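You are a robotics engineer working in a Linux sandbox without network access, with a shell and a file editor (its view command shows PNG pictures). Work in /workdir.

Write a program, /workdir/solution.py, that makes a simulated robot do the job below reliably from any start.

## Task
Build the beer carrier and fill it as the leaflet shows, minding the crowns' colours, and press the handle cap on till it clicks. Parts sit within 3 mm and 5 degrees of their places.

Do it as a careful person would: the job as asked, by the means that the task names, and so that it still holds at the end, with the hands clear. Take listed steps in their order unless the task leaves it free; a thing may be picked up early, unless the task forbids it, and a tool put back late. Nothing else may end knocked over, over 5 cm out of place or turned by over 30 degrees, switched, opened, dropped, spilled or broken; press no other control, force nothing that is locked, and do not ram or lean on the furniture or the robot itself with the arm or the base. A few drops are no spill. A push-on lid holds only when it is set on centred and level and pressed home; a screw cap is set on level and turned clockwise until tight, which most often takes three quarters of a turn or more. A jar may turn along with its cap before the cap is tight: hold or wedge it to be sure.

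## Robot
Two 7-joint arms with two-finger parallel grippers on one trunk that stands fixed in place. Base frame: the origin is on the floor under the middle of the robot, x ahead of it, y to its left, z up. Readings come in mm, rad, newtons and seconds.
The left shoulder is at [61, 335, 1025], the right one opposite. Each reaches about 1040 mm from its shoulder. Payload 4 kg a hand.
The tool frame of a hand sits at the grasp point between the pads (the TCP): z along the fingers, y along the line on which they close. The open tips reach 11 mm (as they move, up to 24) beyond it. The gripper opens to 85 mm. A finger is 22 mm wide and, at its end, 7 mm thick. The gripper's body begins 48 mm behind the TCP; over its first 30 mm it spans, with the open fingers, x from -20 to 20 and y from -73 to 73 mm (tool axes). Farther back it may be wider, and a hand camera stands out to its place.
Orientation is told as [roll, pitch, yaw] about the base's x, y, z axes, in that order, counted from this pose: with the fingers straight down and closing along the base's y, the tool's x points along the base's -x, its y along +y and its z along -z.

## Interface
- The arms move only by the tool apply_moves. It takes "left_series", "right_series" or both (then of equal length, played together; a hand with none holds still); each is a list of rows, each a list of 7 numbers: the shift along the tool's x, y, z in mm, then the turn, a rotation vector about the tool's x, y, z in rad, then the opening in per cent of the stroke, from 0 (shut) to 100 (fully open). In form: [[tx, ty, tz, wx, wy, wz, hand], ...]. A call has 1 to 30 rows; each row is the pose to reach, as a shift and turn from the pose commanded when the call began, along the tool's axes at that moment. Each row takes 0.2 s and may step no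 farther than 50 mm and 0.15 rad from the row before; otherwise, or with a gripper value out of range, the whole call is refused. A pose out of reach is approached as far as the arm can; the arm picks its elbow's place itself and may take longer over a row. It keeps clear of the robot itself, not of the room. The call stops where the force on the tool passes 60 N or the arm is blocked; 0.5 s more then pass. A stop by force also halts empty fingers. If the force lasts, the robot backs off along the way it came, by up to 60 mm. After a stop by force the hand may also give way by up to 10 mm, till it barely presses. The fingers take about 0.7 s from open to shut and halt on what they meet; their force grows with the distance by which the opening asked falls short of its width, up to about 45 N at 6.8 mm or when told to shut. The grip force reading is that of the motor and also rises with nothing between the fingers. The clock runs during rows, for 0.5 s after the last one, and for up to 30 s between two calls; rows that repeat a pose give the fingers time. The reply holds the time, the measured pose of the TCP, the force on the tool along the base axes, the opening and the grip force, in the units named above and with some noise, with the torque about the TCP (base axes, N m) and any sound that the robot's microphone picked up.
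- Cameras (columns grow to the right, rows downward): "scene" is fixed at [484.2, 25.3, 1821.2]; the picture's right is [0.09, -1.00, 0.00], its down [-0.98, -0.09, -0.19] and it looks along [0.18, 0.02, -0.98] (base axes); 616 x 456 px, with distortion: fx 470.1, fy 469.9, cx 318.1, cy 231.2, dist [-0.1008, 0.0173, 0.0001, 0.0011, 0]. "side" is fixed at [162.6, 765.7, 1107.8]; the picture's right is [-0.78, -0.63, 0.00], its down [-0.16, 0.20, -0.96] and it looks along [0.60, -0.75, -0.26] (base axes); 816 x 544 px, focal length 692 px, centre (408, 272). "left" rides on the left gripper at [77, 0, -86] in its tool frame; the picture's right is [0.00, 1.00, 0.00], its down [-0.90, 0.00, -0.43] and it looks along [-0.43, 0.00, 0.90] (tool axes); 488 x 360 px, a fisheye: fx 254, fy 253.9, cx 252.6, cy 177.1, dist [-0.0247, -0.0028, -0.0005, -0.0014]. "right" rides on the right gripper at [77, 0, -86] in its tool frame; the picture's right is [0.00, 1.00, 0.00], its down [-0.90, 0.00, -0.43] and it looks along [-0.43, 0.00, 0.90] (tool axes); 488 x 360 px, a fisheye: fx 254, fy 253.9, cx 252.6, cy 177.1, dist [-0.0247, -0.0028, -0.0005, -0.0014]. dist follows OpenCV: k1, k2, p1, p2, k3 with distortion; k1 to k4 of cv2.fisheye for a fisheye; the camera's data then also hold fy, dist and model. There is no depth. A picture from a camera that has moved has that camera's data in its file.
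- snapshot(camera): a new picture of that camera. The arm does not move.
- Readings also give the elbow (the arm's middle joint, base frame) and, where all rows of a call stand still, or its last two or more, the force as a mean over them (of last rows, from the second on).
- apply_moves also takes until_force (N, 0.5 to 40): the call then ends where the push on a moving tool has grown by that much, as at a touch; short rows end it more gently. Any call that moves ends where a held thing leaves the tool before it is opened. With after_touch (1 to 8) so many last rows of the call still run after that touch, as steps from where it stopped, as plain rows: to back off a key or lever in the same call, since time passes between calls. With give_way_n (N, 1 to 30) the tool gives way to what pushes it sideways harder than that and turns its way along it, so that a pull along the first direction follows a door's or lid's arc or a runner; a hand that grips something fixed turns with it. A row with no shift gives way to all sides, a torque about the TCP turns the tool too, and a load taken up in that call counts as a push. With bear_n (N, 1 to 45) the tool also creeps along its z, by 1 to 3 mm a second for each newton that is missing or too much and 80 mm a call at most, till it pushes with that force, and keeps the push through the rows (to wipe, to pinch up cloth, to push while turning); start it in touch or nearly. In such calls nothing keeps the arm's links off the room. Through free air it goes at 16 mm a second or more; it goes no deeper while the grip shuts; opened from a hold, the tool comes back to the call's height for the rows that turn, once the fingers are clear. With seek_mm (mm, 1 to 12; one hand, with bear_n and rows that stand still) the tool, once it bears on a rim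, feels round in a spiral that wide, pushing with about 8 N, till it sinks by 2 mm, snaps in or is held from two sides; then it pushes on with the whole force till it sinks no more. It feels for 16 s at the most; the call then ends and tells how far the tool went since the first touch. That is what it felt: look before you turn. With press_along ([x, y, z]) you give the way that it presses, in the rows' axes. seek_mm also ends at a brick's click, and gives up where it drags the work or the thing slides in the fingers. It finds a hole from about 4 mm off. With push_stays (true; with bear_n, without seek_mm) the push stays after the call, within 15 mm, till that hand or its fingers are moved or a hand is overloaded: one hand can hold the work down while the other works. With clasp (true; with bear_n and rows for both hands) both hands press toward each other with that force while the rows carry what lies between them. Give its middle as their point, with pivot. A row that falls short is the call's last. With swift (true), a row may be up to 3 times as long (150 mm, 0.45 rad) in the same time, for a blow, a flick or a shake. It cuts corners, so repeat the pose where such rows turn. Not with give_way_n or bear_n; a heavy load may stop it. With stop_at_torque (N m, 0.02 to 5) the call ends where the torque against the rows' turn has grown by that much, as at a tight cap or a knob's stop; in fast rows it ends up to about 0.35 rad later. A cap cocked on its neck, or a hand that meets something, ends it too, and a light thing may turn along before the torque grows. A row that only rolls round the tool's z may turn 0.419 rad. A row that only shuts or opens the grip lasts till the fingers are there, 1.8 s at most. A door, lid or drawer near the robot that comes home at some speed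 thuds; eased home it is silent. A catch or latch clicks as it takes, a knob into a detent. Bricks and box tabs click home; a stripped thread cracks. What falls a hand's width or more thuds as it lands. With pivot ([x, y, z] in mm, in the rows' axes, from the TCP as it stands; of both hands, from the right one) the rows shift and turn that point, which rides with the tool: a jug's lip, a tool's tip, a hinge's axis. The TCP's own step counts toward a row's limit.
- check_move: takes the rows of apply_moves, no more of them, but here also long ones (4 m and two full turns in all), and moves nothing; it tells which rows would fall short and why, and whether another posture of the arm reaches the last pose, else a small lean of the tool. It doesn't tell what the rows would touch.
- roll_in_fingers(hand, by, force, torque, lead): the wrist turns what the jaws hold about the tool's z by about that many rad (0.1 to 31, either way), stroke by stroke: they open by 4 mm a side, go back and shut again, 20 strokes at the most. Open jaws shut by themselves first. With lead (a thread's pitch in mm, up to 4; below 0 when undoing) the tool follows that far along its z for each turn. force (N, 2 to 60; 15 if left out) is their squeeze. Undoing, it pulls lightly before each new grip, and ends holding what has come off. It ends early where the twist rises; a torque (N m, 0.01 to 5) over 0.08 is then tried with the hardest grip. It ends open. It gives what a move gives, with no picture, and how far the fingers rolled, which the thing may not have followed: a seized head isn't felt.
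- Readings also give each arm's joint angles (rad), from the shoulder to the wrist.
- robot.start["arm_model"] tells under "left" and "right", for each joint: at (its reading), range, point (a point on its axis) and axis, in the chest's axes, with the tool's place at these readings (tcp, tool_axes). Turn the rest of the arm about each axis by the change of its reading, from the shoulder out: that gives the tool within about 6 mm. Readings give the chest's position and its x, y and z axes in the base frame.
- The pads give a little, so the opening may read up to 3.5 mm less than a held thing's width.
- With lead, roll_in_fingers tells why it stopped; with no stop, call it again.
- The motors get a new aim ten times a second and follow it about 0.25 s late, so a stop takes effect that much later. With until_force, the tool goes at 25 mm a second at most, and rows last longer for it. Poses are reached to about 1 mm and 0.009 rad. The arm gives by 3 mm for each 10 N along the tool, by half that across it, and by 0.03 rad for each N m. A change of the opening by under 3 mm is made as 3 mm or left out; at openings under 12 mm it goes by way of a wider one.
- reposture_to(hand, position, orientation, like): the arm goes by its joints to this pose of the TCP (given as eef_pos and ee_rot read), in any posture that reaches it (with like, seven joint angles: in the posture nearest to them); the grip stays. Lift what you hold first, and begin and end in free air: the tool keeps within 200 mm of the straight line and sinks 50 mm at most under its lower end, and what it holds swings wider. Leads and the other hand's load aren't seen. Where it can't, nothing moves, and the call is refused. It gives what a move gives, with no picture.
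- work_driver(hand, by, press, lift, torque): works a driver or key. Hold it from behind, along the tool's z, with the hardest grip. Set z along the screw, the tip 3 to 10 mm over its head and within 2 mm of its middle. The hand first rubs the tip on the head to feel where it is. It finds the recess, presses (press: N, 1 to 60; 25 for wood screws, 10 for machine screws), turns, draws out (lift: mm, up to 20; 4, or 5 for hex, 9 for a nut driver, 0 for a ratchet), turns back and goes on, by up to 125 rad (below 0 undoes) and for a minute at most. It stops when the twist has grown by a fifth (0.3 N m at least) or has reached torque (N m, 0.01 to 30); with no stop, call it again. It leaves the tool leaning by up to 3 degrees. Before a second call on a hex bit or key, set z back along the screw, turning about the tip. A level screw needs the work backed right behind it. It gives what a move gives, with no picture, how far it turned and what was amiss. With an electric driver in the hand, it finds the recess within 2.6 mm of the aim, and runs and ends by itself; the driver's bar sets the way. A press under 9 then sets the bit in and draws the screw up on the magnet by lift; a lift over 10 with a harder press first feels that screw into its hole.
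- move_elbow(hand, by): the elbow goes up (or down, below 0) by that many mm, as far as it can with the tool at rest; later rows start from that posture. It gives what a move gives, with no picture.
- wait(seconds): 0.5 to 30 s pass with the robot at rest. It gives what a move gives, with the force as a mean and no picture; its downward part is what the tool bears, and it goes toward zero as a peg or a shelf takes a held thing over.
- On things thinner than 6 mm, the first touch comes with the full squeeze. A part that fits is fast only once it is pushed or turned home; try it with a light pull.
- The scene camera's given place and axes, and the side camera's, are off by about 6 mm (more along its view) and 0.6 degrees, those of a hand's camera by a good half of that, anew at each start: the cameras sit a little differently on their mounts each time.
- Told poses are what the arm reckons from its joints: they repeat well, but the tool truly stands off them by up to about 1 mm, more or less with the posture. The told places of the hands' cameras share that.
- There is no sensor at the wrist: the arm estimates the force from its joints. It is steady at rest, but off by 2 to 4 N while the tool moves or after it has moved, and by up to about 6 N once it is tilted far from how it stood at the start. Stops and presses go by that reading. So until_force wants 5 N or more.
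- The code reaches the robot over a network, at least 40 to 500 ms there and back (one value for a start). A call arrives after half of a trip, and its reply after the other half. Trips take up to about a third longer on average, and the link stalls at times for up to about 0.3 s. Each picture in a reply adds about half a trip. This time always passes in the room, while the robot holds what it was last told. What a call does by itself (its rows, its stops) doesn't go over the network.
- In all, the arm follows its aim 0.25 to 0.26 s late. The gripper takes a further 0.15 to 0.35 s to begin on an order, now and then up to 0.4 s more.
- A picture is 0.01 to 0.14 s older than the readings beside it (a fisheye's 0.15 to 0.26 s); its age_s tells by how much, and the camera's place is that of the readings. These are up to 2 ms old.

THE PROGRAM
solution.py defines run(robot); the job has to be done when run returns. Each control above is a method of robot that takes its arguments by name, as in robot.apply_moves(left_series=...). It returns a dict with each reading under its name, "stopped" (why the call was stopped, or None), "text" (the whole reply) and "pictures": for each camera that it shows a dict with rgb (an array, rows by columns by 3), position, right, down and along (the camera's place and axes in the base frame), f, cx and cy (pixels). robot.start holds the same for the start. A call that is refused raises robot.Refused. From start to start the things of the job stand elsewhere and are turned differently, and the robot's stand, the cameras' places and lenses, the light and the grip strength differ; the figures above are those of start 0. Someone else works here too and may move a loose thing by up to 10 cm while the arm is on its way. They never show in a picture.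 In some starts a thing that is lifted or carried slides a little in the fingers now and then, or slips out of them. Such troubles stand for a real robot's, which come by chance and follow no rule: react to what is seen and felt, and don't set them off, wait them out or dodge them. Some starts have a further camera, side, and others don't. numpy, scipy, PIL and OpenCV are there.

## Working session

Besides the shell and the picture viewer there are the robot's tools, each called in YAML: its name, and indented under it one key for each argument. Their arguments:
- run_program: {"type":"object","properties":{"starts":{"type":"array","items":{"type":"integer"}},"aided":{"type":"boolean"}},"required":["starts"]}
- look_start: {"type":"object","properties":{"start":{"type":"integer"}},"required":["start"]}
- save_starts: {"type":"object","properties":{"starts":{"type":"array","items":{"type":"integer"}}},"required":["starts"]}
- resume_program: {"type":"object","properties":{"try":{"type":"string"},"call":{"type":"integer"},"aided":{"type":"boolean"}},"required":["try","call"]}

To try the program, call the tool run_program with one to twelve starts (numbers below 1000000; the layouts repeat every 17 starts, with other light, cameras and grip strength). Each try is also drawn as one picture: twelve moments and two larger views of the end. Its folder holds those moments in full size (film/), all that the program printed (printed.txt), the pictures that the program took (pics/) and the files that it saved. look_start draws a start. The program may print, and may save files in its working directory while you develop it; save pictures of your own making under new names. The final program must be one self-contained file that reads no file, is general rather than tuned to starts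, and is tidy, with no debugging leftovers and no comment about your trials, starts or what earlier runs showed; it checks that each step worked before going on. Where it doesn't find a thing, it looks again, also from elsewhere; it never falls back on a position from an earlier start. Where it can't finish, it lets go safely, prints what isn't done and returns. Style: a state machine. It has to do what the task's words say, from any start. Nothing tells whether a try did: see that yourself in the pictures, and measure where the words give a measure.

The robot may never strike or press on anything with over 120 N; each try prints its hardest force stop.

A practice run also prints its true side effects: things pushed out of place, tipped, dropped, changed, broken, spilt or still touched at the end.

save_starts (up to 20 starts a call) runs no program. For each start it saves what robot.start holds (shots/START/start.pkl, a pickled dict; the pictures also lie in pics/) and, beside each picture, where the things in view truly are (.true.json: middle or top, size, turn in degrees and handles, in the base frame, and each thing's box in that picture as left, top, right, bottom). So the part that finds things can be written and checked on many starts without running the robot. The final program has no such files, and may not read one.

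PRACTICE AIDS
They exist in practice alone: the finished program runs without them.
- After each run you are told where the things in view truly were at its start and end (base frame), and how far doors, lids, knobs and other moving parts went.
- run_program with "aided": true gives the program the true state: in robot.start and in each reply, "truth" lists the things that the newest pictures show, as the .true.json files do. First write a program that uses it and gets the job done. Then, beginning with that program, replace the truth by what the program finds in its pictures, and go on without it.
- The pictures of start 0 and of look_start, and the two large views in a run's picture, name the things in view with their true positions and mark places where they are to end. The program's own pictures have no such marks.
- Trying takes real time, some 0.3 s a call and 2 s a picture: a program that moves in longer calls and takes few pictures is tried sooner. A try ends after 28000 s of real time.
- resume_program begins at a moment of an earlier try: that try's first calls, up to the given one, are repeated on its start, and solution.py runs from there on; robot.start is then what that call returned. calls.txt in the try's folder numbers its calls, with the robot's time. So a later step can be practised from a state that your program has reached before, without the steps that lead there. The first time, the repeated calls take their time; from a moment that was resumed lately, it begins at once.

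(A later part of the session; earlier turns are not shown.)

View /workdir/v/a.png

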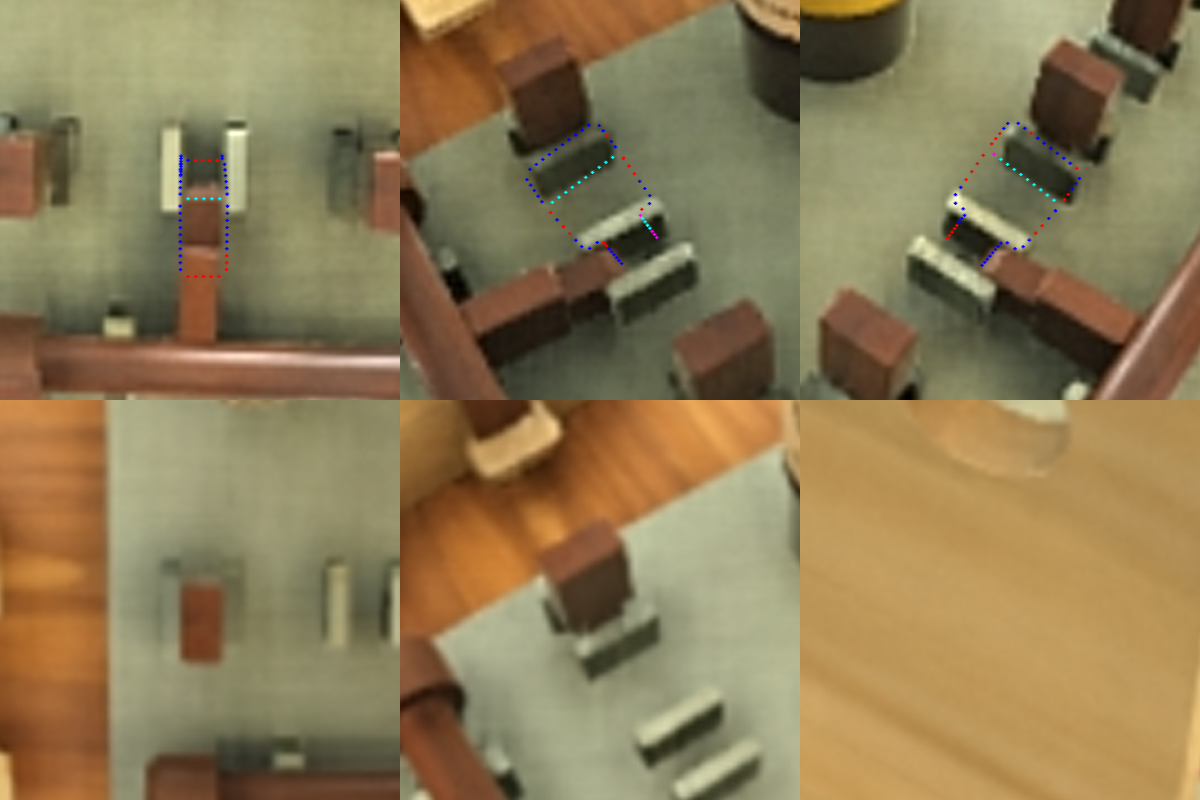

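```bash
cd /workdir; cat solution.py; ls dev runs; wc -l dev/p*.py; cat dev/harness.py
```

```text
import sys; sys.path.insert(0,'/workdir/dev')
import harness
DROPS={30:[('peg for the far',0,.5),('far right peg',0,.3),('near left peg',0,.5),('near side rail',0,.5),('left cross',0,.7),('long divider',0,0),('yellow bottle of the far',0,0),('handle cap',0,.5)],
       31:[('right end panel',0,.6),('near right peg',0,.0),('far side rail',0,0),('right cross',1,.3),('red bottle of the near',0,.5),('handle',0,.3)]}
def run(robot): harness.go(robot,drops=DROPS)
dev:
__pycache__
build.py
dry.py
dry2.py
ed.py
errs.py
ex.py
ex2.py
ex3.py
fake.py
fc.py
fn.py
fs.py
fs2.py
fv.py
geo.py
harness.py
hl.py
kin.py
layouts.pkl
lg.sh
lib.py
lm.py
log.pkl
m1.py
m2.py
m3.py
m4.py
m5.py
m6.py
m7.py
m8.py
mont.py
mounts0.pkl
mounts5.pkl
old
ortho.py
p0_head.py
p1_geometry.py
p2_solids.py
p3_models.py
p4_fitting.py
p5_arms.py
p6_kit.py
p7_scene.py
p8_plans.py
p9_job.py
pfit.py
rv.py
slides.py
sv.py
t1.py
t10.py
t11.py
t12.pkl
t12.py
t12b.py
t13.py
t14.py
t15.py
t16.py
t17.py
t18.py
t19.py
t2.py
t20.py
t20c.py
t21.py
t3.py
t4.py
t5.py
t6.py
t7.py
t8.py
t9.py
wp.py

runs:
002_start0
003_start0
004_start0
005_start0
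006_start0
006_start1
006_start10
006_start12
006_start2
006_start3
006_start4
006_start5
006_start6
006_start7
006_start8
006_start9
007_start0
007_start2
007_start5
007_start9
008_start0
008_start2
008_start5
008_start9
009_start0
009_start18
009_start20
009_start21
009_start23
009_start24
009_start5
009_start9
010_start0
011_start21
011_start24
011_start26
011_start28
012_start21
012_start24
012_start26
012_start28
013_start21
013_start24
014_start30
014_start31
    15 dev/p0_head.py
   156 dev/p1_geometry.py
   265 dev/p2_solids.py
   104 dev/p3_models.py
   306 dev/p4_fitting.py
   423 dev/p5_arms.py
   198 dev/p6_kit.py
   216 dev/p7_scene.py
    98 dev/p8_plans.py
   625 dev/p9_job.py
    39 dev/pfit.py
  2445 total
"""Development wrapper: log to a file, checkpoints, overlays."""
import lib,time,io,traceback,sys,os
from lib import *
LOG=None
def log(*a): print(*a,file=LOG,flush=True)
class Spy:
    def __init__(s,robot,n=0): s.r=robot; s.start=robot.start; s.Refused=robot.Refused; s.n=n; s.last=robot.start; s.truth=None
    job=None
    def compare(s,bases):
        j=s.job; out=[]; own=[]
        for t in s.truths:
            kind=next((k for k in ('floor','end panel','side rail','cross divider','long divider','peg','bottle','cap','handle') if k in t['name']),None)
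            mine=[p for p in j.scene.things if p.name==kind]
            if not mine or 'centre' not in t: continue
            miss,p=min(((np.array(t['centre'])-apply(p.pose,p.solid.box.mean(0)),p) for p in mine),key=lambda e:np.linalg.norm(e[0]))
            if np.linalg.norm(miss)>(3.5 if j.scene.calibrated else 12): out.append(f"{t['name']} at {t['centre']} off {np.round(miss)} yaw {t.get('yaw')} tilt {t.get('tilt')}")
            if p in bases: own.append(f'{kind} {np.round(miss,1)}')
        out=sorted(set(out))
        if own: log('  err',' ; '.join(sorted(set(own))))
        if out and out!=s.told: log(f'  TRUTH #{s.n}',' ; '.join(out)[:400])
        s.told=out
    truths=[]
    told=None
    def __getattr__(s,name):
        def f(**k):
            s.n+=1
            try: r=getattr(s.r,name)(**k)
            except s.Refused as e: log(f'  #{s.n} {name} REFUSED {e}'); raise
            if name=='snapshot':
                t=r.get('truth') or []; s.truths=s.truths+list(t['things'] if isinstance(t,dict) else t); return r
            s.truths=[]
            s.last=r
            for h in [k['hand']] if 'hand' in k else [h for h in('left','right') if h+'_series' in k]:
                ex=f"rows {len(k[h+'_series'])} {np.round(k[h+'_series'][-1][:3],1)}" if name=='apply_moves' else ''
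                log(f"  #{s.n} {name[:5]} {h[0]} t{r['time_s']:.0f}",np.round(r[h+'_eef_pos'],1),'F',r[h+'_wrist_force'],'M',r[h+'_moment'],'gap',round(r[h+'_finger_gap'],1),ex,{a:b for a,b in k.items() if np.isscalar(b) and a!='hand'} or '','STOP '+r['stopped'][:90] if r['stopped'] else '')
            for l in r['text'].split('\n'):
                if l.strip() and not l.startswith(('left_','right_','time_s','chest','stopped in row')) and 'allow a turn' not in l: log('     |',l[:200])
            return r
        return f
def table():
    t={k:v for k,v in vars(lib).items() if isinstance(v,(Solid,Kind))}
    return t
class P(pickle.Pickler):
    def persistent_id(s,o):
        if isinstance(o,Spy): return 'robot'
        if isinstance(o,(Solid,Kind)):
            for k,v in s.t.items():
                if v is o: return k
def dump(o,path):
    with open(path,'wb') as f: p=P(f); p.t=table(); p.dump(o)
def load(path,robot=None):
    class U(pickle.Unpickler):
        def persistent_load(s,k): return robot if k=='robot' else getattr(lib,k)
    with open(path,'rb') as f: return U(f).load()
def slim(views):
    for v in views: v.__dict__.pop('ridges',None)
View.__getstate__=lambda s:{k:(v.astype(np.uint8) if k=='image' else v) for k,v in s.__dict__.items() if k not in('linear','ridges')}
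def _set(s,d): s.__dict__.update(d); s.image=s.image.astype(np.float32); s.linear=(s.image/255)**GAMMA
View.__setstate__=_set
Solid.__getstate__=lambda s:{k:v for k,v in s.__dict__.items() if k not in('edges','skin')}
def strip(job):
    job.rig.reading={k:v for k,v in job.rig.reading.items() if k not in('pictures',)}
def fmt(six): return f'[{six[0]:.1f} {six[1]:.1f} {six[2]:.1f} | '+' '.join(f'{np.degrees(a):.1f}' for a in six[3:])+']'
def go(robot,resume=None,until=None,drops=()):
    global LOG
    LOG=open('log.txt','w'); os.makedirs('ck',exist_ok=True); os.makedirs('fit',exist_ok=True)
    spy=Spy(robot)
    log('cwd',os.getcwd())
    if resume:
        job=load(f'/workdir/runs/{resume[0]}/ck/{resume[1]:04d}.pkl',spy); spy.n=resume[1]
        old=job.steps; job.steps=leaflet_steps()
        for a,b in zip(old,job.steps): b.part=a.part
        if job.plan and job.plan.step in old: job.plan=job.plan._replace(step=job.steps[old.index(job.plan.step)])
        fresh=Job.__new__(Job)
        try:
            robot.start.setdefault('arm_model',pickle.load(open('/workdir/shots/0/start.pkl','rb'))['arm_model'])
            Job.__init__(fresh,spy)
            for o,n in((job,fresh),(job.scene,fresh.scene),(job.rig,fresh.rig),(job.rig.left,fresh.rig.left),(job.rig.right,fresh.rig.right)):
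                for k,v in vars(n).items(): vars(o).setdefault(k,v)
        except Exception as e: log('no defaults',e)
    else: job=Job(spy)
    spy.job=job
    follow=Scene.follow; count=[0]
    def spy_follow(sc,views,*bases,**k):
        count[0]+=1; tag=f'{spy.n:04d}_{count[0]}'; strip(job); sc.truth=spy.truths; dump((sc,views,bases,k),f'fit/{tag}.pkl'); before=[b.pose for b in bases]; t=time.process_time()
        try: return follow(sc,views,*bases,**k)
        finally:
            log(f'  FIT {tag}',' ; '.join(f'{b.name} moved {fmt(offset(p@b.pivot,b.pose@b.pivot))} '+' '.join('%.2f/%d'%agreement([v],b.family,sc.things) for v in views) for b,p in zip(bases,before)),f'cpu {time.process_time()-t:.1f}'); spy.compare(bases)
    Scene.follow=spy_follow
    confirm=Scene.confirm
    def spy_confirm(sc,view,part,wary):
        count[0]+=1; tag=f'{spy.n:04d}_{count[0]}'; bases=[part.anchor,part] if part.anchor in sc.bases else [part]
        strip(job); sc.truth=spy.truths; dump((sc,[view],bases,{}),f'fit/{tag}.pkl'); before=[b.pose for b in bases]; t=time.process_time()
        try: return confirm(sc,view,part,wary)
        finally:
            log(f'  FIT {tag}',' ; '.join(f'{b.name} moved {fmt(offset(p@b.pivot,b.pose@b.pivot))} '+'%.2f/%d'%agreement([view],b.family,sc.things) for b,p in zip(bases,before)),f'cpu {time.process_time()-t:.1f}'); spy.compare(bases)
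    Scene.confirm=spy_confirm
    retrieve=Scene.retrieve
    def spy_retrieve(sc,views,part,corners):
        count[0]+=1; tag=f'{spy.n:04d}_{count[0]}'; strip(job); sc.truth=spy.truths; dump((sc,views,part,corners),f'fit/R{tag}.pkl'); t=time.process_time()
        r=retrieve(sc,views,part,corners)
        log(f'  RETRIEVE R{tag}',part.name,r,show(part.pose),'centre',part.centre,'%.2f/%d'%agreement(views,[part],sc.things),f'cpu {time.process_time()-t:.1f}'); spy.compare([part]); return r
    Scene.retrieve=spy_retrieve
    swing=Arm.swing; drops=list(drops.get(int(os.getcwd().split('start')[-1].split('_')[0]),())) if drops else []; swings=[0]; skipping=bool(drops)
    def spy_swing(arm,goal,like,halvings=3):
        due=[d for d in drops if job.plan and job.step.name.startswith(d[0])]
        if job.state is State.CARRY and arm.held is not None and due and halvings==3:
            swings[0]+=1
            if swings[0]>due[0][1]:
                drops.remove(due[0]); share=due[0][2]; swings[0]=0; mid=arm.posture+share*(like-arm.posture)
                if share: swing(arm,arm.kinematics.forward(mid[None])[0][0],mid)
                log('  INJECTED DROP',arm.held.name,arm.held.centre); arm.open_to(arm.width+14); arm.rig.call('wait',seconds=1); arm.open_to(0); arm.check_hold()
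        return swing(arm,goal,like,halvings)
    Arm.swing=spy_swing
    short=Job.short_of_seat
    def spy_short(s): r=short(s); log('  short',r); return r
    Job.short_of_seat=spy_short
    lib.print=lambda *a:(log('PRINT',*a),print(*a))
    n_states=0
    try:
        while job.state is not State.END:
            strip(job); dump(job,f'ck/{spy.n:04d}.pkl') if not os.path.exists(f'ck/{spy.n:04d}.pkl') else None
            if until and until(job): break
            st=job.state; log(f'== {st.value} @{spy.n} t{spy.last["time_s"]:.0f}',job.plan.step.name if job.plan and st is not State.CHOOSE else '')
            t0=time.process_time(); job.advance(); n_states+=1
            if time.process_time()-t0>25: log(f'  cpu {time.process_time()-t0:.0f}')
            if job.state is State.GIVE_UP and skipping and job.plan and (step:=next((s for s in job.steps if s.part is None),None)) and step.kind not in(PANELS,HANDLES,CAPS):
                log('  SKIP',step.name); part=job.part
                for arm in job.rig.arms: job.put_down(arm)
                if step.aside: job.steps=[s for s in job.steps if s is not step and s.source is not step]
                else: job.steps.remove(step)
                job.scene.parts.remove(part); job.tries=0; job.proofs=None; job.state=State.CHOOSE
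            if n_states>3*MOST_STATES: job.give_up(); break
            if st is State.CHOOSE and job.state is State.FETCH and job.plan: log('  plan',job.step.name,job.arm.name,'part',job.scene.parts.index(job.part),'grip',[i for i,g in enumerate(job.part.grips) if g is job.plan.grip],f'margin {job.plan.margin}',f'cost {job.plan.cost:.1f}')
            if st is State.CALIBRATE: log('  mounts',*[fmt(offset(np.eye(4),m)) for m in (a.mount.pose for a in job.rig.arms)],'floor',show(job.scene.floor.pose))
            if st is State.INSPECT: log('  final',' '.join(f'{s.kind.name[:3]}{np.round((inverse(job.scene.floor.pose)@s.part.pose)[:3,3]-s.seat[:3,3],1)}' for s in job.steps if not s.aside))
            if st is State.CHECK: log('  placed',job.step.name,fmt(offset(job.scene.floor.pose@job.step.seat,job.part.pose)),'floor',show(job.scene.floor.pose))
    except Exception:
        log(traceback.format_exc()); print(traceback.format_exc()[-600:])
    print('done',sum(s.part is not None for s in job.steps),'of',len(job.steps))
    return job
```

```bash
cd /workdir/dev; OMP_NUM_THREADS=1 timeout 500 python dry.py q 0 3 2>&1 | tail -20
```

```text
Traceback (most recent call last):
  File "/workdir/dev/dry.py", line 54, in <module>
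    for n in sys.argv[2:]: dry(int(n),sys.argv[1]=='v')
                           ~~~^^^^^^^^^^^^^^^^^^^^^^^^^
  File "/workdir/dev/dry.py", line 46, in dry
    st=j.state; t=time.time(); ft=f.t; f.n=0; f.far=0; f.carry=np.zeros(2); f.top=0; j.advance()
                                                                                     ~~~~~~~~~^^
  File "/workdir/dev/p9_job.py", line 64, in advance
    self.state = getattr(self, self.state.value)()
                 ~~~~~~~~~~~~~~~~~~~~~~~~~~~~~~~^^
  File "/workdir/dev/p9_job.py", line 345, in fetch
    self.scene.confirm(view, part, wary=not self.tries)
    ~~~~~~~~~~~~~~~~~~^^^^^^^^^^^^^^^^^^^^^^^^^^^^^^^^^
TypeError: dry.<locals>.<lambda>() got an unexpected keyword argument 'wary'
```

```bash
cd /workdir/dev; grep -n "confirm" dry.py dry2.py; sed -i 's/confirm=lambda \([a-z, ]*\):/confirm=lambda \1,wary=0:/' dry.py; grep -n "confirm" dry.py; cat p9_job.py
```

```text
dry.py:38:    sc.find=find; sc.confirm=lambda *a:None; sc.follow=lambda *a,**k:None; sc.match=lambda *a:1; sc.calibrate=sc.settle=lambda *v:None; sc.adopt=lambda v:setattr(sc,'calibrated',True)
38:    sc.find=find; sc.confirm=lambda *a:None; sc.follow=lambda *a,**k:None; sc.match=lambda *a:1; sc.calibrate=sc.settle=lambda *v:None; sc.adopt=lambda v:setattr(sc,'calibrated',True)
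# ----------------------------------------------------------------------------
# The job as a state machine
# ----------------------------------------------------------------------------

MOST_TRIES, MOST_STATES = 8, 500
LEEWAY, BOTTLE_LEEWAY = 3.2, 8.0


class State(enum.Enum):
    """Each state is carried out by the job's method of that name, which returns the next state."""

    SURVEY = "survey"
    SET_FLOOR = "set_floor"
    CALIBRATE = "calibrate"
    READ_CROWNS = "read_crowns"
    CHOOSE = "choose"
    FETCH = "fetch"
    MEASURE = "measure"
    CARRY = "carry"
    ALIGN = "align"
    SLIDE_ON = "slide_on"
    LOWER = "lower"
    THREAD = "thread"
    PRESS_CAP = "press_cap"
    PUSH_CAP = "push_cap"
    RELEASE = "release"
    CHECK = "check"
    REGRIP = "regrip"
    BACK_OUT = "back_out"
    SEARCH = "search"
    RETRIEVE = "retrieve"
    FINISH = "finish"
    INSPECT = "inspect"
    GIVE_UP = "give_up"
    END = "end"


INSERTING = (State.ALIGN, State.SLIDE_ON, State.LOWER, State.THREAD)
CLOSING_UP = (State.PRESS_CAP, State.PUSH_CAP, State.FINISH, State.INSPECT)


class Job:
    def __init__(self, robot):
        self.rig = Rig(robot)
        self.scene = Scene(self.rig)
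        self.steps = leaflet_steps()
        self.state, self.tries = State.SURVEY, 0
        self.crowns_read = False
        self.plan = None
        self.pressing = None  # the arm that holds the floor down
        self.lost = None  # the floor, rack or mat that is being searched for
        self.origin = None  # where the part in hand was taken from
        self.felt = self.proofs = None  # where the part was let go, and the views of it so far

    def run(self):
        for _ in range(MOST_STATES):
            self.advance()
            if self.state is State.END:
                return
        self.give_up()

    def advance(self):
        try:
            self.state = getattr(self, self.state.value)()
        except (Trouble, self.rig.robot.Refused, np.linalg.LinAlgError) as trouble:
            self.state = self.note(trouble, self.remedy(trouble))

    def note(self, remark, following):
        print(f"{self.state.value}: {remark}")
        self.tries += 1
        return following if self.tries < MOST_TRIES else State.GIVE_UP

    def remedy(self, trouble):
        """The state that deals with a trouble."""
        thing = trouble.thing if isinstance(trouble, Lost) else None
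        if isinstance(trouble, Slipped) and thing is self.part and self.state in INSERTING + (State.PRESS_CAP,):
            return State.RELEASE
        if self.state in CLOSING_UP:
            return State.GIVE_UP
        if thing in self.scene.bases:
            self.lost = thing
            return State.SEARCH
        if thing and thing not in (arm.held for arm in self.rig.arms):
            thing.write_off()
            self.proofs, self.tries = None, 0
        elif self.state in INSERTING:
            return State.BACK_OUT
        elif self.state in (State.SURVEY, State.SET_FLOOR, State.SEARCH, State.MEASURE):
            return self.state
        return self.resume()

    def resume(self):
        """The state with which the job goes on."""
        if not self.scene.calibrated:
            return State.CALIBRATE
        if not self.crowns_read:
            return State.READ_CROWNS
        if self.scene.missing:
            return State.RETRIEVE
        return State.CHOOSE if self.proofs is None else State.CHECK

    # -- getting about --

    def bring(self, arm, ways, gap=None, spare=(), margin=2.0):
        """Take the arm to the beginning of the best way, the other arm making room if need be."""
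        best = next(arm.options(ways, gap, spare, margin), None)
        if best is None:
            raise NoWay(f"the {arm.name} arm can't get there")
        try:
            arm.travel([ways[best[1]]], gap, spare, margin, thorough=False)
            return best[1]
        except NoWay:
            if not self.busy(arm.other) and arm.other.held not in spare:
                self.park(arm.other)
            return arm.travel(ways, gap, spare, margin)

    def busy(self, arm):
        """Whether the arm holds a part in its seat."""
        return any(step.part is arm.held is not None and not step.aside for step in self.steps)

    def park(self, arm):
        self.stop_pressing(arm)
        slants = [arm.tool] if arm.held else [hand_pose((0, 0, 0), *slant) for slant in ((0, 20), (90, 0), (-90, 0), (180, -10))]
        arm.travel([(cost, [pose((x, arm.side * y, 1100), slant[:3, :3])])
                    for cost, x, y in ((0, 370, 430), (1, 470, 470), (1, 560, 500)) for slant in slants], margin=12)

    def viewpoints(self, target, distance, azimuth, tilt):
        return [(abs(aside) / 25 + abs(slant) / 25 + further / 100,
                 [looking(target, distance + further, azimuth + aside, min(tilt + slant, 85))])
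                for aside in (0, -15, 15, -30, 30) for slant in (0, -15, 15) for further in (0, 50, 110)]

    def look(self, arm, target, distance, azimuth, tilt):
        self.stop_pressing(arm)
        self.bring(arm, self.viewpoints(target, distance, azimuth, tilt), margin=12)
        return self.rig.view(arm)

    def press_floor(self, arm):
        """Hold the floor down with the shut fingertips."""
        floor, toward = self.scene.floor, 15 * np.sign(self.step.seat[1, 3])
        self.stop_pressing(arm)
        arm.open_to(0)
        touches = [(abs(tilt - 55) / 30 + abs(azimuth - toward) / 60,
                    floor.pose @ hand_pose((-10, 0, FLOOR_TOP + tip_reach(90 - tilt)), azimuth, tilt))
                   for tilt in (55, 65, 45) for azimuth in (0, 15, -15, 35, -35)]
        ways = [(cost, [shift(z=25) @ touch, shift(z=3) @ touch]) for cost, touch in touches]
        above = ways[arm.travel(ways, spare=[floor])][1][0]
        self.pressing = arm
        arm.line(shift(z=-19) @ above, until_force=15)
        arm.line(shift(z=-33) @ above, step=2)
        if arm.tool[2, 3] < above[2, 3] - 29:
            raise Lost(floor)

    def stop_pressing(self, arm):
        if self.pressing is arm:
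            self.pressing = None
            arm.line(shift(z=30) @ arm.aim)

    # -- finding the kit --

    def overview(self, arm):
        """A picture from well above everything, from another place at each try."""
        self.stop_pressing(arm)
        again = self.tries % 3
        place = (480 - 25 * again, arm.side * (190 + 45 * again), 1045 + 25 * again)
        self.bring(arm, [(0, [hand_pose(place, -8 * again * arm.side, 42)])], margin=10)
        return self.rig.view(arm)

    def survey(self):
        scene = self.scene
        left, right = [self.overview(arm) for arm in self.rig.arms]
        for view in (left, right):
            view.mount.read_fingers(view)
            view.pose = view.mounted
        for base, views, yaws, corners in (
                (scene.rack, [left], range(-16, 17, 4), ((580, 220), (840, 460))),
                (scene.mat, [right], range(-16, 17, 4), ((580, -400), (840, -160))),
                (scene.floor, [left, right], range(-45, 46, 5), ((560, -100), (820, 160)))):
            if not any(scene.find(view, base, [upright((0, 0, TABLE_Z), yaw) for yaw in yaws], corners) for view in views):
                raise Trouble(f"the {base.name} is not in sight")
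        scene.settle([left], [scene.rack])
        scene.settle([right], [scene.mat])
        scene.calibrate([left, right], scene.rack.family + scene.mat.family)
        self.rig.things = [scene.table, scene.leaflet] + scene.things
        return State.SET_FLOOR

    def search(self):
        """Look for the floor, the rack or the mat, which somebody has moved."""
        scene, base = self.scene, self.lost
        middle = base.pose[:2, 3]
        stances = [upright((0, 0, TABLE_Z), heading(base.pose) + yaw) for yaw in range(-45, 46, 5)]
        if not any(scene.find(self.overview(arm), base, stances, (middle - 125, middle + 125)) for arm in self.free_arms(middle[1])):
            raise Trouble(f"the {base.name} is not in sight")
        self.proofs = self.proofs and []
        astray = offset(self.bench(), scene.floor.pose)
        if not scene.floor.riders and (np.linalg.norm(astray[:2]) > 6 or abs(astray[5]) > 0.06):
            return State.SET_FLOOR
        return self.resume()

    def retrieve(self):
        """Look from three sides for a part that is missing: where it was last, and at later tries to the sides of that."""
        scene, part = self.scene, self.scene.missing[0]
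        y = np.clip(apply(part.last_seen, part.solid.centre)[1] + (0, 0, 0, 280, -280, 0, 540, -540)[self.tries], -400, 460)
        arm, views = self.free_arms(y)[0], []
        if not self.busy(arm.other):
            self.park(arm.other)
        arm.open_to(85)
        for azimuth, tilt in ((0, 15), (55, 50), (-55, 50)):
            with contextlib.suppress(NoWay):
                views.append(self.look(arm, (695, y, TABLE_Z + 30), 330, azimuth + 20 * (self.tries % 3 - 1), tilt))
        for base in scene.bases:
            with contextlib.suppress(Lost):
                scene.follow(views, base)
        if len(views) < 2 or not scene.retrieve(views, part, ((TABLE_FRONT, y - 190), (885, y + 190))):
            raise Trouble(f"the {part.name} is not in sight")
        self.tries = 0
        return self.resume()

    def free_arms(self, y):
        """The arms that hold nothing, the one nearer to a place first."""
        return sorted((arm for arm in self.rig.arms if arm.held is None), key=lambda arm: -arm.side * (y - 20))

    def bench(self):
        """Where both arms reach the carrier best: between rack and mat, level with their near parts."""
        left, right = apply(self.scene.rack.pose, (-100, -135, 0)), apply(self.scene.mat.pose, (-104, 135, 0))
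        return shift(right[0], (left[1] + right[1]) / 2 - 5, TABLE_Z)

    def set_floor(self):
        floor, bench = self.scene.floor, self.bench()
        ways = [(grip.cost, [floor.pose @ end @ grip.tool @ shift(z=-55), floor.pose @ end @ grip.tool, bench @ end @ grip.tool,
                             bench @ end @ grip.tool @ shift(z=-55)]) for end in HALF_TURNS for grip in FLOORS.grips]
        for arm in self.rig.arms:
            if arm.held is not None:
                self.park(arm)
        choices = [(cost, index, arm) for arm in self.free_arms(0) for cost, index, _ in first(arm.options(ways, 50, [floor], 3.0))]
        if not choices:
            raise NoWay("no tenon of the floor can be gripped")
        _, index, arm = min(choices, key=lambda choice: choice[0])
        grip = inverse(floor.pose) @ ways[index][1][1]
        arm.open_to(50)
        self.bring(arm, [ways[index]], spare=[floor])
        self.scene.follow([self.rig.view(arm)], floor)
        self.close_on(arm, floor.pose @ grip, 30)
        arm.line(bench @ grip, step=8, until_force=25)
        floor.put(level(arm.tool @ inverse(grip), bench))
        arm.open_to(50)
        arm.line(arm.aim @ shift(z=-55))
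        self.scene.follow([self.rig.view(arm)], floor)
        return self.resume()

    def calibrate(self):
        scene, views = self.scene, []
        middle = apply(scene.floor.pose, (20, 0, FLOOR_TOP))
        for arm, tray in ((self.rig.right, scene.mat), (self.rig.left, scene.rack)):
            arm.open_to(85)
            for target, distance, azimuth, tilt in (
                    (middle, 230, 90 * arm.side, -25), (middle, 250, 50 * arm.side, 35), (middle, 220, 0, 72),
                    (middle, 240, -60 * arm.side, 50), ((middle + 2 * tray.pose[:3, 3]) / 3 + (30, 0, 30), 400, 0, 45)):
                views.append(self.look(arm, target, distance, azimuth, tilt))
                arm.mount.read_fingers(views[-1])
                before = scene.floor.pose
                scene.follow(views[-1:], scene.floor)
                if len(views) > 1 and np.linalg.norm((scene.floor.pose - before)[:3, 3]) > 12:
                    raise Lost(scene.floor)
                for view in views[:-1]:
                    view.pose = scene.floor.pose @ inverse(before) @ view.pose
                scene.calibrate(views, [scene.floor])
        scene.adopt(views)
        self.tries = 0
        return State.READ_CROWNS

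    def read_crowns(self):
        scene, views = self.scene, []
        bottles = [part for part in scene.parts if part.kind is BOTTLES]
        for azimuth, tilt in ((-30, 35), (0, 50), (30, 35), (-70, 20)):
            views.append(self.look(self.rig.right, apply(scene.mat.pose, (64, 0, 170)), 260, azimuth, tilt))
            scene.follow(views[-1:], scene.mat)
            for bottle in bottles:
                bottle.colour = scene.crown_colour(views, bottle)
            if collections.Counter(bottle.colour for bottle in bottles) == {"yellow": 2, "black": 2, "red": 2}:
                self.crowns_read = True
                return State.CHOOSE
        raise Trouble("the crowns' colours are not clear")

    # -- one part after the other --

    @property
    def arm(self):
        return self.plan.arm

    @property
    def part(self):
        return self.plan.part

    @property
    def step(self):
        return self.plan.step

    def hemmed_in(self, part):
        """Whether the right hand can't take the part with the grip that puts it in."""
        grip = part.kind.grips[0]
        return not any(self.rig.right.options(part.ways(grip), grip.width + part.kind.slack, [part], 2.5))

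    def choose(self):
        step = next((step for step in self.steps if step.part is None), None)
        if step is None:
            return State.FINISH
        used, held = [each.part for each in self.steps], [arm.held for arm in self.rig.arms]
        parts = [step.source.part] if step.source else [
            part for part in self.scene.parts if part.kind is step.kind and part.colour == step.colour and part not in used]
        parts = [part for part in parts if part in held] or [part for part in parts if part.astray] or parts
        if step.aside:
            parts = [part for part in parts if self.hemmed_in(part)] or parts
        self.plan = Planner.best(self.scene, step, parts)
        return State.CARRY if self.arm.held is self.part else State.FETCH

    def close_on(self, arm, grasp, width):
        """Go in round a thing and shut the fingers on it."""
        if not arm.line(grasp @ shift(z=-40), grasp, step=6, until_force=12):
            arm.line(arm.aim @ shift(z=-40))
            raise Trouble("the fingers met something on their way in")
        gap = arm.gap
        arm.open_to(0)
        if abs(arm.gap - width) > 3.5 + width / 30:
            arm.open_to(gap)
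< truncated lines 327-328 >
...)

    def take(self, grasp):
        arm, part, grip = self.arm, self.part, self.plan.grip
        self.close_on(arm, grasp, grip.width)
        slide = offset(arm.tool, grasp) * (1, 0, 1, 0, 1, 0)
        part.rest_on(arm.hand, nudge(slide) @ inverse(grip.tool), ROD_IN_HAND if part.kind is HANDLES else IN_HAND, grip.tool)
        part.pose, arm.held, arm.width = part.expected, part, arm.gap

    def fetch(self):
        """Take the part from where it lies, or from the other hand."""
        arm, part, grip = self.arm, self.part, self.plan.grip
        handed = arm.other.held is part
        self.stop_pressing(arm)
        arm.open_to(grip.width + part.kind.slack)
        part.relabel(part.kind.symmetries[self.bring(arm, part.ways(grip, handed), None, [part], self.plan.margin - 0.5)])
        if handed:
            part.rest_on(part.anchor, part.seat, HELD_OUT, part.pivot)
        view = self.rig.view(arm)
        self.scene.confirm(view, part, wary=not self.tries)
        self.origin = part.pose
        try:
            self.take(view.mounted @ inverse(view.pose) @ part.pose @ grip.tool)
        except Trouble as trouble:
            raise Lost(part, "can't be gripped") if self.tries else trouble
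        if handed:
            self.open_up(arm.other, part)
            part.astray = False
        elif not arm.line(shift(z=part.lift(grip)) @ arm.aim, step=8, until_force=30):
            raise Trouble(f"the {part.name} does not come up")
        return State.MEASURE if part.astray else State.CARRY

    def measure(self):
        """See how a part that lay astray has come to sit in the hand, before planning on."""
        self.post_helper(self.close_up())
        self.watch(self.part)
        return State.CHOOSE

    def carry(self):
        ways = self.step.ways(self.scene.floor, self.part.seat)
        index = self.bring(self.arm, ways, margin=self.plan.margin - 1 - min(self.tries, 2))
        self.part.relabel(inverse(self.step.symmetries[index]))
        return State.CHOOSE if isinstance(self.step, Offer) else State.ALIGN

    def hand_at(self, place):
        """The hand's pose that puts its part at a place in the floor's frame."""
        return self.scene.floor.pose @ place @ inverse(self.part.seat)

    def close_up(self):
        """A vantage on the part alone."""
        return apply(inverse(self.scene.floor.pose), self.part.centre), 170 + np.linalg.norm(self.part.solid.half), 45, 60

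    def post_helper(self, vantage=None):
        """Bring the other hand, if it is free, to where it sees the part and its seat; to another side at each try."""
        helper, floor = self.arm.other, self.scene.floor
        if helper.held is None:
            self.stop_pressing(helper)
            helper.open_to(85)
            point, distance, azimuth, tilt = vantage or self.step.vantage or self.close_up()
            azimuth = azimuth * self.arm.side + heading(floor.pose) + (0, -20, 20)[self.tries % 3]
            with contextlib.suppress(NoWay):
                helper.travel(self.viewpoints(apply(floor.pose, point), distance, azimuth, tilt), margin=15)

    def views(self):
        return [self.rig.view(arm) for arm in (self.arm, self.arm.other)]

    def watch(self, *bases):
        """Bring the held part, and what else is given, up to date from both hands' pictures.

        If the part's own hand does not see the carrier, the other hand also looks from above."""
        views, floor = self.views(), self.scene.floor
        if floor in bases and self.arm.other.held is None and agreement(views[:1], floor.family, self.scene.things)[1] < 40:
            self.post_helper((*self.step.vantage[:3], 25))
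            views.append(self.rig.view(self.arm.other))
        self.part.hints = self.part.slips()
        self.scene.follow(views, *bases, trust=0.5 if self.tries or self.part.astray else 1.0)

    def in_sight(self):
        return [self.part] if self.step.aside else [self.scene.floor, self.part]

    def approach(self, place):
        goal = self.hand_at(place)
        if not np.allclose(goal, self.arm.aim, atol=0.002) and not self.arm.line(goal, step=5, until_force=10):
            raise Trouble(f"the {self.part.name} met something on its way")

    def align(self):
        looks = (0,) * bool(self.tries or self.part.astray) + self.step.looks
        for index, place in enumerate(self.step.way[:-1]):
            if index:
                self.approach(place)
            if index in looks:
                if index == looks[0]:
                    self.post_helper()
                elif self.step.kind is PANELS:
                    with contextlib.suppress(NoWay):
                        self.press_floor(self.arm.other)
                self.watch(*self.in_sight())
                self.approach(place)
        if self.step.aside:
            return State.LOWER
        return {"end panel": State.SLIDE_ON, "handle": State.THREAD, "cap": State.PRESS_CAP}.get(self.part.name, State.LOWER)

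    def short_of_seat(self):
        return apply(inverse(self.scene.floor.pose), self.part.pose[:3, 3]) - self.step.seat[:3, 3]

    def touch_down(self, place, step):
        """Lower the part to a place, and further if it has not met anything by then; tells how high it stays."""
        for depth in (3.5, 8, 14, 22):
            went = self.arm.line(self.hand_at(shift(z=-depth) @ place), step=step, until_force=10)
            height = self.short_of_seat()[2]
            if not went or height > 1.5 - depth:
                return height
        raise Trouble(f"the {self.part.name} meets nothing to stand on")

    def slide_on(self):
        arm, seat = self.arm, self.step.seat
        outward = np.sign(seat[1, 3])
        height = self.touch_down(shift(y=42 * outward) @ seat, 1.2)
        self.part.put(shift(z=-height) @ self.part.pose)
        if abs(height) > 2.5:
            raise Trouble("the end panel does not meet the table where it should")
        arm.line(self.hand_at(shift(0, 41 * outward, 0.2) @ seat))
        arm.line(self.hand_at(shift(0, -8 * outward, 0.2) @ seat), step=2.5, until_force=10)
        if self.short_of_seat()[1] * outward > 0:
            raise Trouble("the end panel does not slide home")
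        arm.line(self.hand_at(shift(0, -1.5 * outward, 0.2) @ seat), step=2)
        return State.RELEASE

    def lower(self):
        if self.touch_down(self.step.seat, 2.5) > (30 if self.step.aside else self.step.kind.engaged):
            raise Trouble(f"the {self.part.name} does not go down into its seat")
        if self.step.aside:
            self.arm.line(shift(z=(self.arm.tool - self.arm.aim)[2, 3]) @ self.arm.aim)
        return State.RELEASE

    def thread(self):
        """Push the handle through the first hole, swing it round that till it aims at the second, and push on."""
        arm, handle, seat = self.arm, self.part, self.step.seat
        for out in (42, 0):
            arm.line(self.hand_at(shift(y=out) @ seat), step=4, until_force=9)
            if self.short_of_seat()[1] > out + 2.5:
                raise Trouble("the handle does not go through")
            if out:
                self.post_helper(((0, -80, HANDLE_Z), *self.step.vantage[1:]))
                self.watch(*self.in_sight())
                hole = apply(inverse(handle.pose) @ self.scene.floor.pose, (0, PANEL_Y, HANDLE_Z))
                handle.put(handle.pose @ shift(0, *hole[1:]))
                arm.line(self.hand_at(shift(y=out) @ seat))
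        self.step.part, self.tries = handle, 0
        return State.CHOOSE

    def squeeze(self, home, overtravel):
        """Press towards the handle bit by bit, up to a little beyond the hand's home, till the cap snaps; tells whether it did.

        The hand on the knob makes up for its own give, and so keeps the handle still."""
        arm, backer, snaps = self.arm, self.arm.other, self.rig.snaps
        inward, held_at = self.scene.floor.pose[:3, 1], backer.tool[:3, 3]
        arm.line(shift(*-3 * inward) @ home, step=1.5, until_force=8)
        for _ in range(30):
            if self.rig.snaps > snaps or abs(arm.force @ inward) > 50 or (arm.tool - home)[:3, 3] @ inward > overtravel:
                break
            give = (backer.tool[:3, 3] - held_at) @ inward
            self.rig.together({arm: shift(*2.5 * inward) @ arm.aim, backer: shift(*-(give + 0.8) * inward) @ backer.aim})
        self.rig.together({each: shift(*((each.tool - each.aim)[:3, 3] @ inward) * inward) @ each.aim for each in self.rig.arms})
        return self.rig.snaps > snaps

    def press_cap(self):
        if self.squeeze(self.hand_at(self.step.seat), 5.5):
            return State.RELEASE
        return self.note("the cap has not clicked", State.PUSH_CAP)

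    def push_cap(self):
        """The grip was too weak for the cap: push it home with the shut fingertips."""
        arm, cap = self.arm, self.part
        self.release()
        arm.open_to(0)
        ways = self.step.ways(self.scene.floor, inverse(hand_pose((0, 0, cap.solid.box[1, 2] + 11 + linkage(0)[0]), 0, 0)))
        *_, home, away = ways[self.bring(arm, ways, spare=[cap], margin=0)][1]
        snapped = self.squeeze(home, 6.0)
        arm.line(away, step=8)
        if not snapped:
            raise Trouble("the cap does not click")
        return State.CHECK

    def open_up(self, arm, part):
        arm.held = None
        arm.open_to(arm.width + part.kind.slack)
        arm.line(arm.aim @ shift(z=-45), step=8)

    def let_go(self, arm, part, seat):
        """Open the hand and draw it back; the part is taken to be at a seat in the floor's frame."""
        part.rest_on(self.scene.floor, seat, FITTED).put(self.scene.floor.pose @ seat)
        self.open_up(arm, part)

    def release(self):
        self.felt, self.proofs = self.part.pose, []
        self.let_go(self.arm, self.part, self.step.seat)
        return State.CHECK

    def check(self):
        """Measure the part by itself against the carrier; before it counts as amiss, look from a second place."""
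        scene, part, step = self.scene, self.part, self.step
        if self.proofs:
            self.post_helper()
        self.proofs += self.views()
        seat = scene.floor.pose @ step.seat
        if step.aside:
            part.set_down(seat)
        else:
            part.rest_on(None, seat, part.kind.play).put(seat)
        part.hints = [self.felt]
        try:
            scene.follow(self.proofs, *self.in_sight())
        except Lost:
            part.rest_on(None if step.aside else scene.floor, step.seat, FITTED).put(self.felt)
            if len(self.proofs) > 4:
                raise
            return self.note(f"the {step.name} does not show in its place", State.CHECK)
        short = step.shortfall(inverse(scene.floor.pose) @ part.pose)
        if short > (BOTTLE_LEEWAY if part.kind is BOTTLES else LEEWAY):
            following = State.REGRIP if len(self.proofs) > 2 else State.CHECK
            return self.note(f"the {step.name} is {short:.1f} mm short of its seat", following)
        if step.aside:
            part.set_down(level(part.pose, seat))
        elif part.kind is HANDLES:
            return State.REGRIP
        else:
            part.rest_on(scene.floor, step.seat, STANDING if part.kind is BOTTLES else FITTED)
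        part.astray = step.aside and seat[2, 2] < 0.5
        step.part, self.proofs, self.tries = part, None, 0
        return State.CHOOSE

    def regrip(self):
        """Take hold of the part again where it is, by a usual grip, to put it in anew."""
        arm, part, self.proofs = self.arm, self.part, []
        width = part.kind.grips[0].width
        grips = [grip._replace(tool=symmetry @ grip.tool)
                 for grip in part.kind.grips for symmetry in part.kind.symmetries if grip.width == width]
        out = [part.pose] + [self.scene.floor.pose @ place for place in self.step.way[-2::-1]]
        ways = [(grip.cost, [part.pose @ grip.tool @ shift(z=-45)] + [place @ grip.tool for place in out]) for grip in grips]
        arm.open_to(width + part.kind.slack)
        self.plan = self.plan._replace(grip=grips[self.bring(arm, ways, spare=[part], margin=-3)], margin=-1)
        self.take(part.pose @ self.plan.grip.tool)
        self.proofs = None
        return State.BACK_OUT

    def back_out(self):
        """Take the part back along its way, to try again."""
        way = [self.hand_at(place) for place in self.step.way]
        gaps = [min(np.linalg.norm((t - self.arm.aim)[:3, 3]) for t in [a] + stations([a, b], 1.0)) for a, b in zip(way, way[1:])]
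        self.arm.line(*way[int(np.argmin(gaps))::-1], step=5, until_force=25)
        return State.CARRY

    def finish(self):
        """Let go of the handle, with its knob against the end panel."""
        for arm, step in itertools.product(self.rig.arms, self.steps):
            if arm.held is step.part and not step.aside:
                arm.line(self.scene.floor.pose @ step.seat @ inverse(step.part.seat), step=1.0, until_force=10)
                self.let_go(arm, step.part, step.seat)
        return State.INSPECT

    def inspect(self):
        """Look the carrier over from both sides, and take the hands away."""
        scene = self.scene
        for arm in self.rig.arms:
            arm.open_to(85)
        views = [self.look(arm, apply(scene.floor.pose, (0, 40 * arm.side, 140)), 330, -28 * arm.side, 62) for arm in self.rig.arms]
        scene.follow(views, scene.floor)
        for step in self.steps:
            share, count = agreement(views, [step.part], scene.things)
            if count > 20 and share < 0.35 and not step.aside:
                print(f"The {step.name} does not show in its place.")
        for arm in self.rig.arms:
            self.park(arm)
        return State.END

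    def give_up(self):
        """Set down what the hands hold, take them clear and tell what is not done."""
        for arm, action in itertools.product(self.rig.arms, (self.put_back, self.put_down, self.park)):
            with contextlib.suppress(Trouble, self.rig.robot.Refused):
                action(arm)
        print("Not done:", ", ".join(step.name for step in self.steps if step.part is None and not step.aside) or "the last look")
        return State.END

    def put_back(self, arm):
        """Bring a held part back over the place that it was taken from."""
        if (part := arm.held) and not self.busy(arm):
            grasps = [self.origin @ symmetry @ inverse(part.seat) for symmetry in part.kind.symmetries]
            self.bring(arm, [(0, [shift(z=part.kind.lift + 20) @ grasp, grasp]) for grasp in grasps], margin=-3)

    def put_down(self, arm):
        """Lower a held part till it rests on something, and let go of it."""
        if part := arm.held:
            if not self.busy(arm):
                arm.line(shift(z=TABLE_Z - part.centre[2]) @ arm.aim, step=4, until_force=8)
            self.let_go(arm, part, inverse(self.scene.floor.pose) @ part.pose)


def run(robot):
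    Job(robot).run()
```

```bash
cd /workdir/dev; sed -i 's/sc.confirm=lambda \*a:None/sc.confirm=lambda *a,**k:None/' dry.py; OMP_NUM_THREADS=1 timeout 500 python dry.py q 0 3 2>&1 | tail -20
```

```text
handle cap                 r part18 grip0 cost 1.7 m2.5 | fetch 2x 5s cpu0.4 carry 2x 5s cpu0.3 len 322 off 0 top 962 inspect 5x 18s cpu0.4
start 0 done 21 of 21 transit 721s cpu 77s calls 451
handle cap                 r part18 grip0 cost 1.6 m2.5 | fetch 2x 5s cpu0.4 carry 2x 5s cpu0.3 len 317 off 0 top 962 inspect 5x 17s cpu0.3
start 3 done 21 of 21 transit 712s cpu 70s calls 445
```

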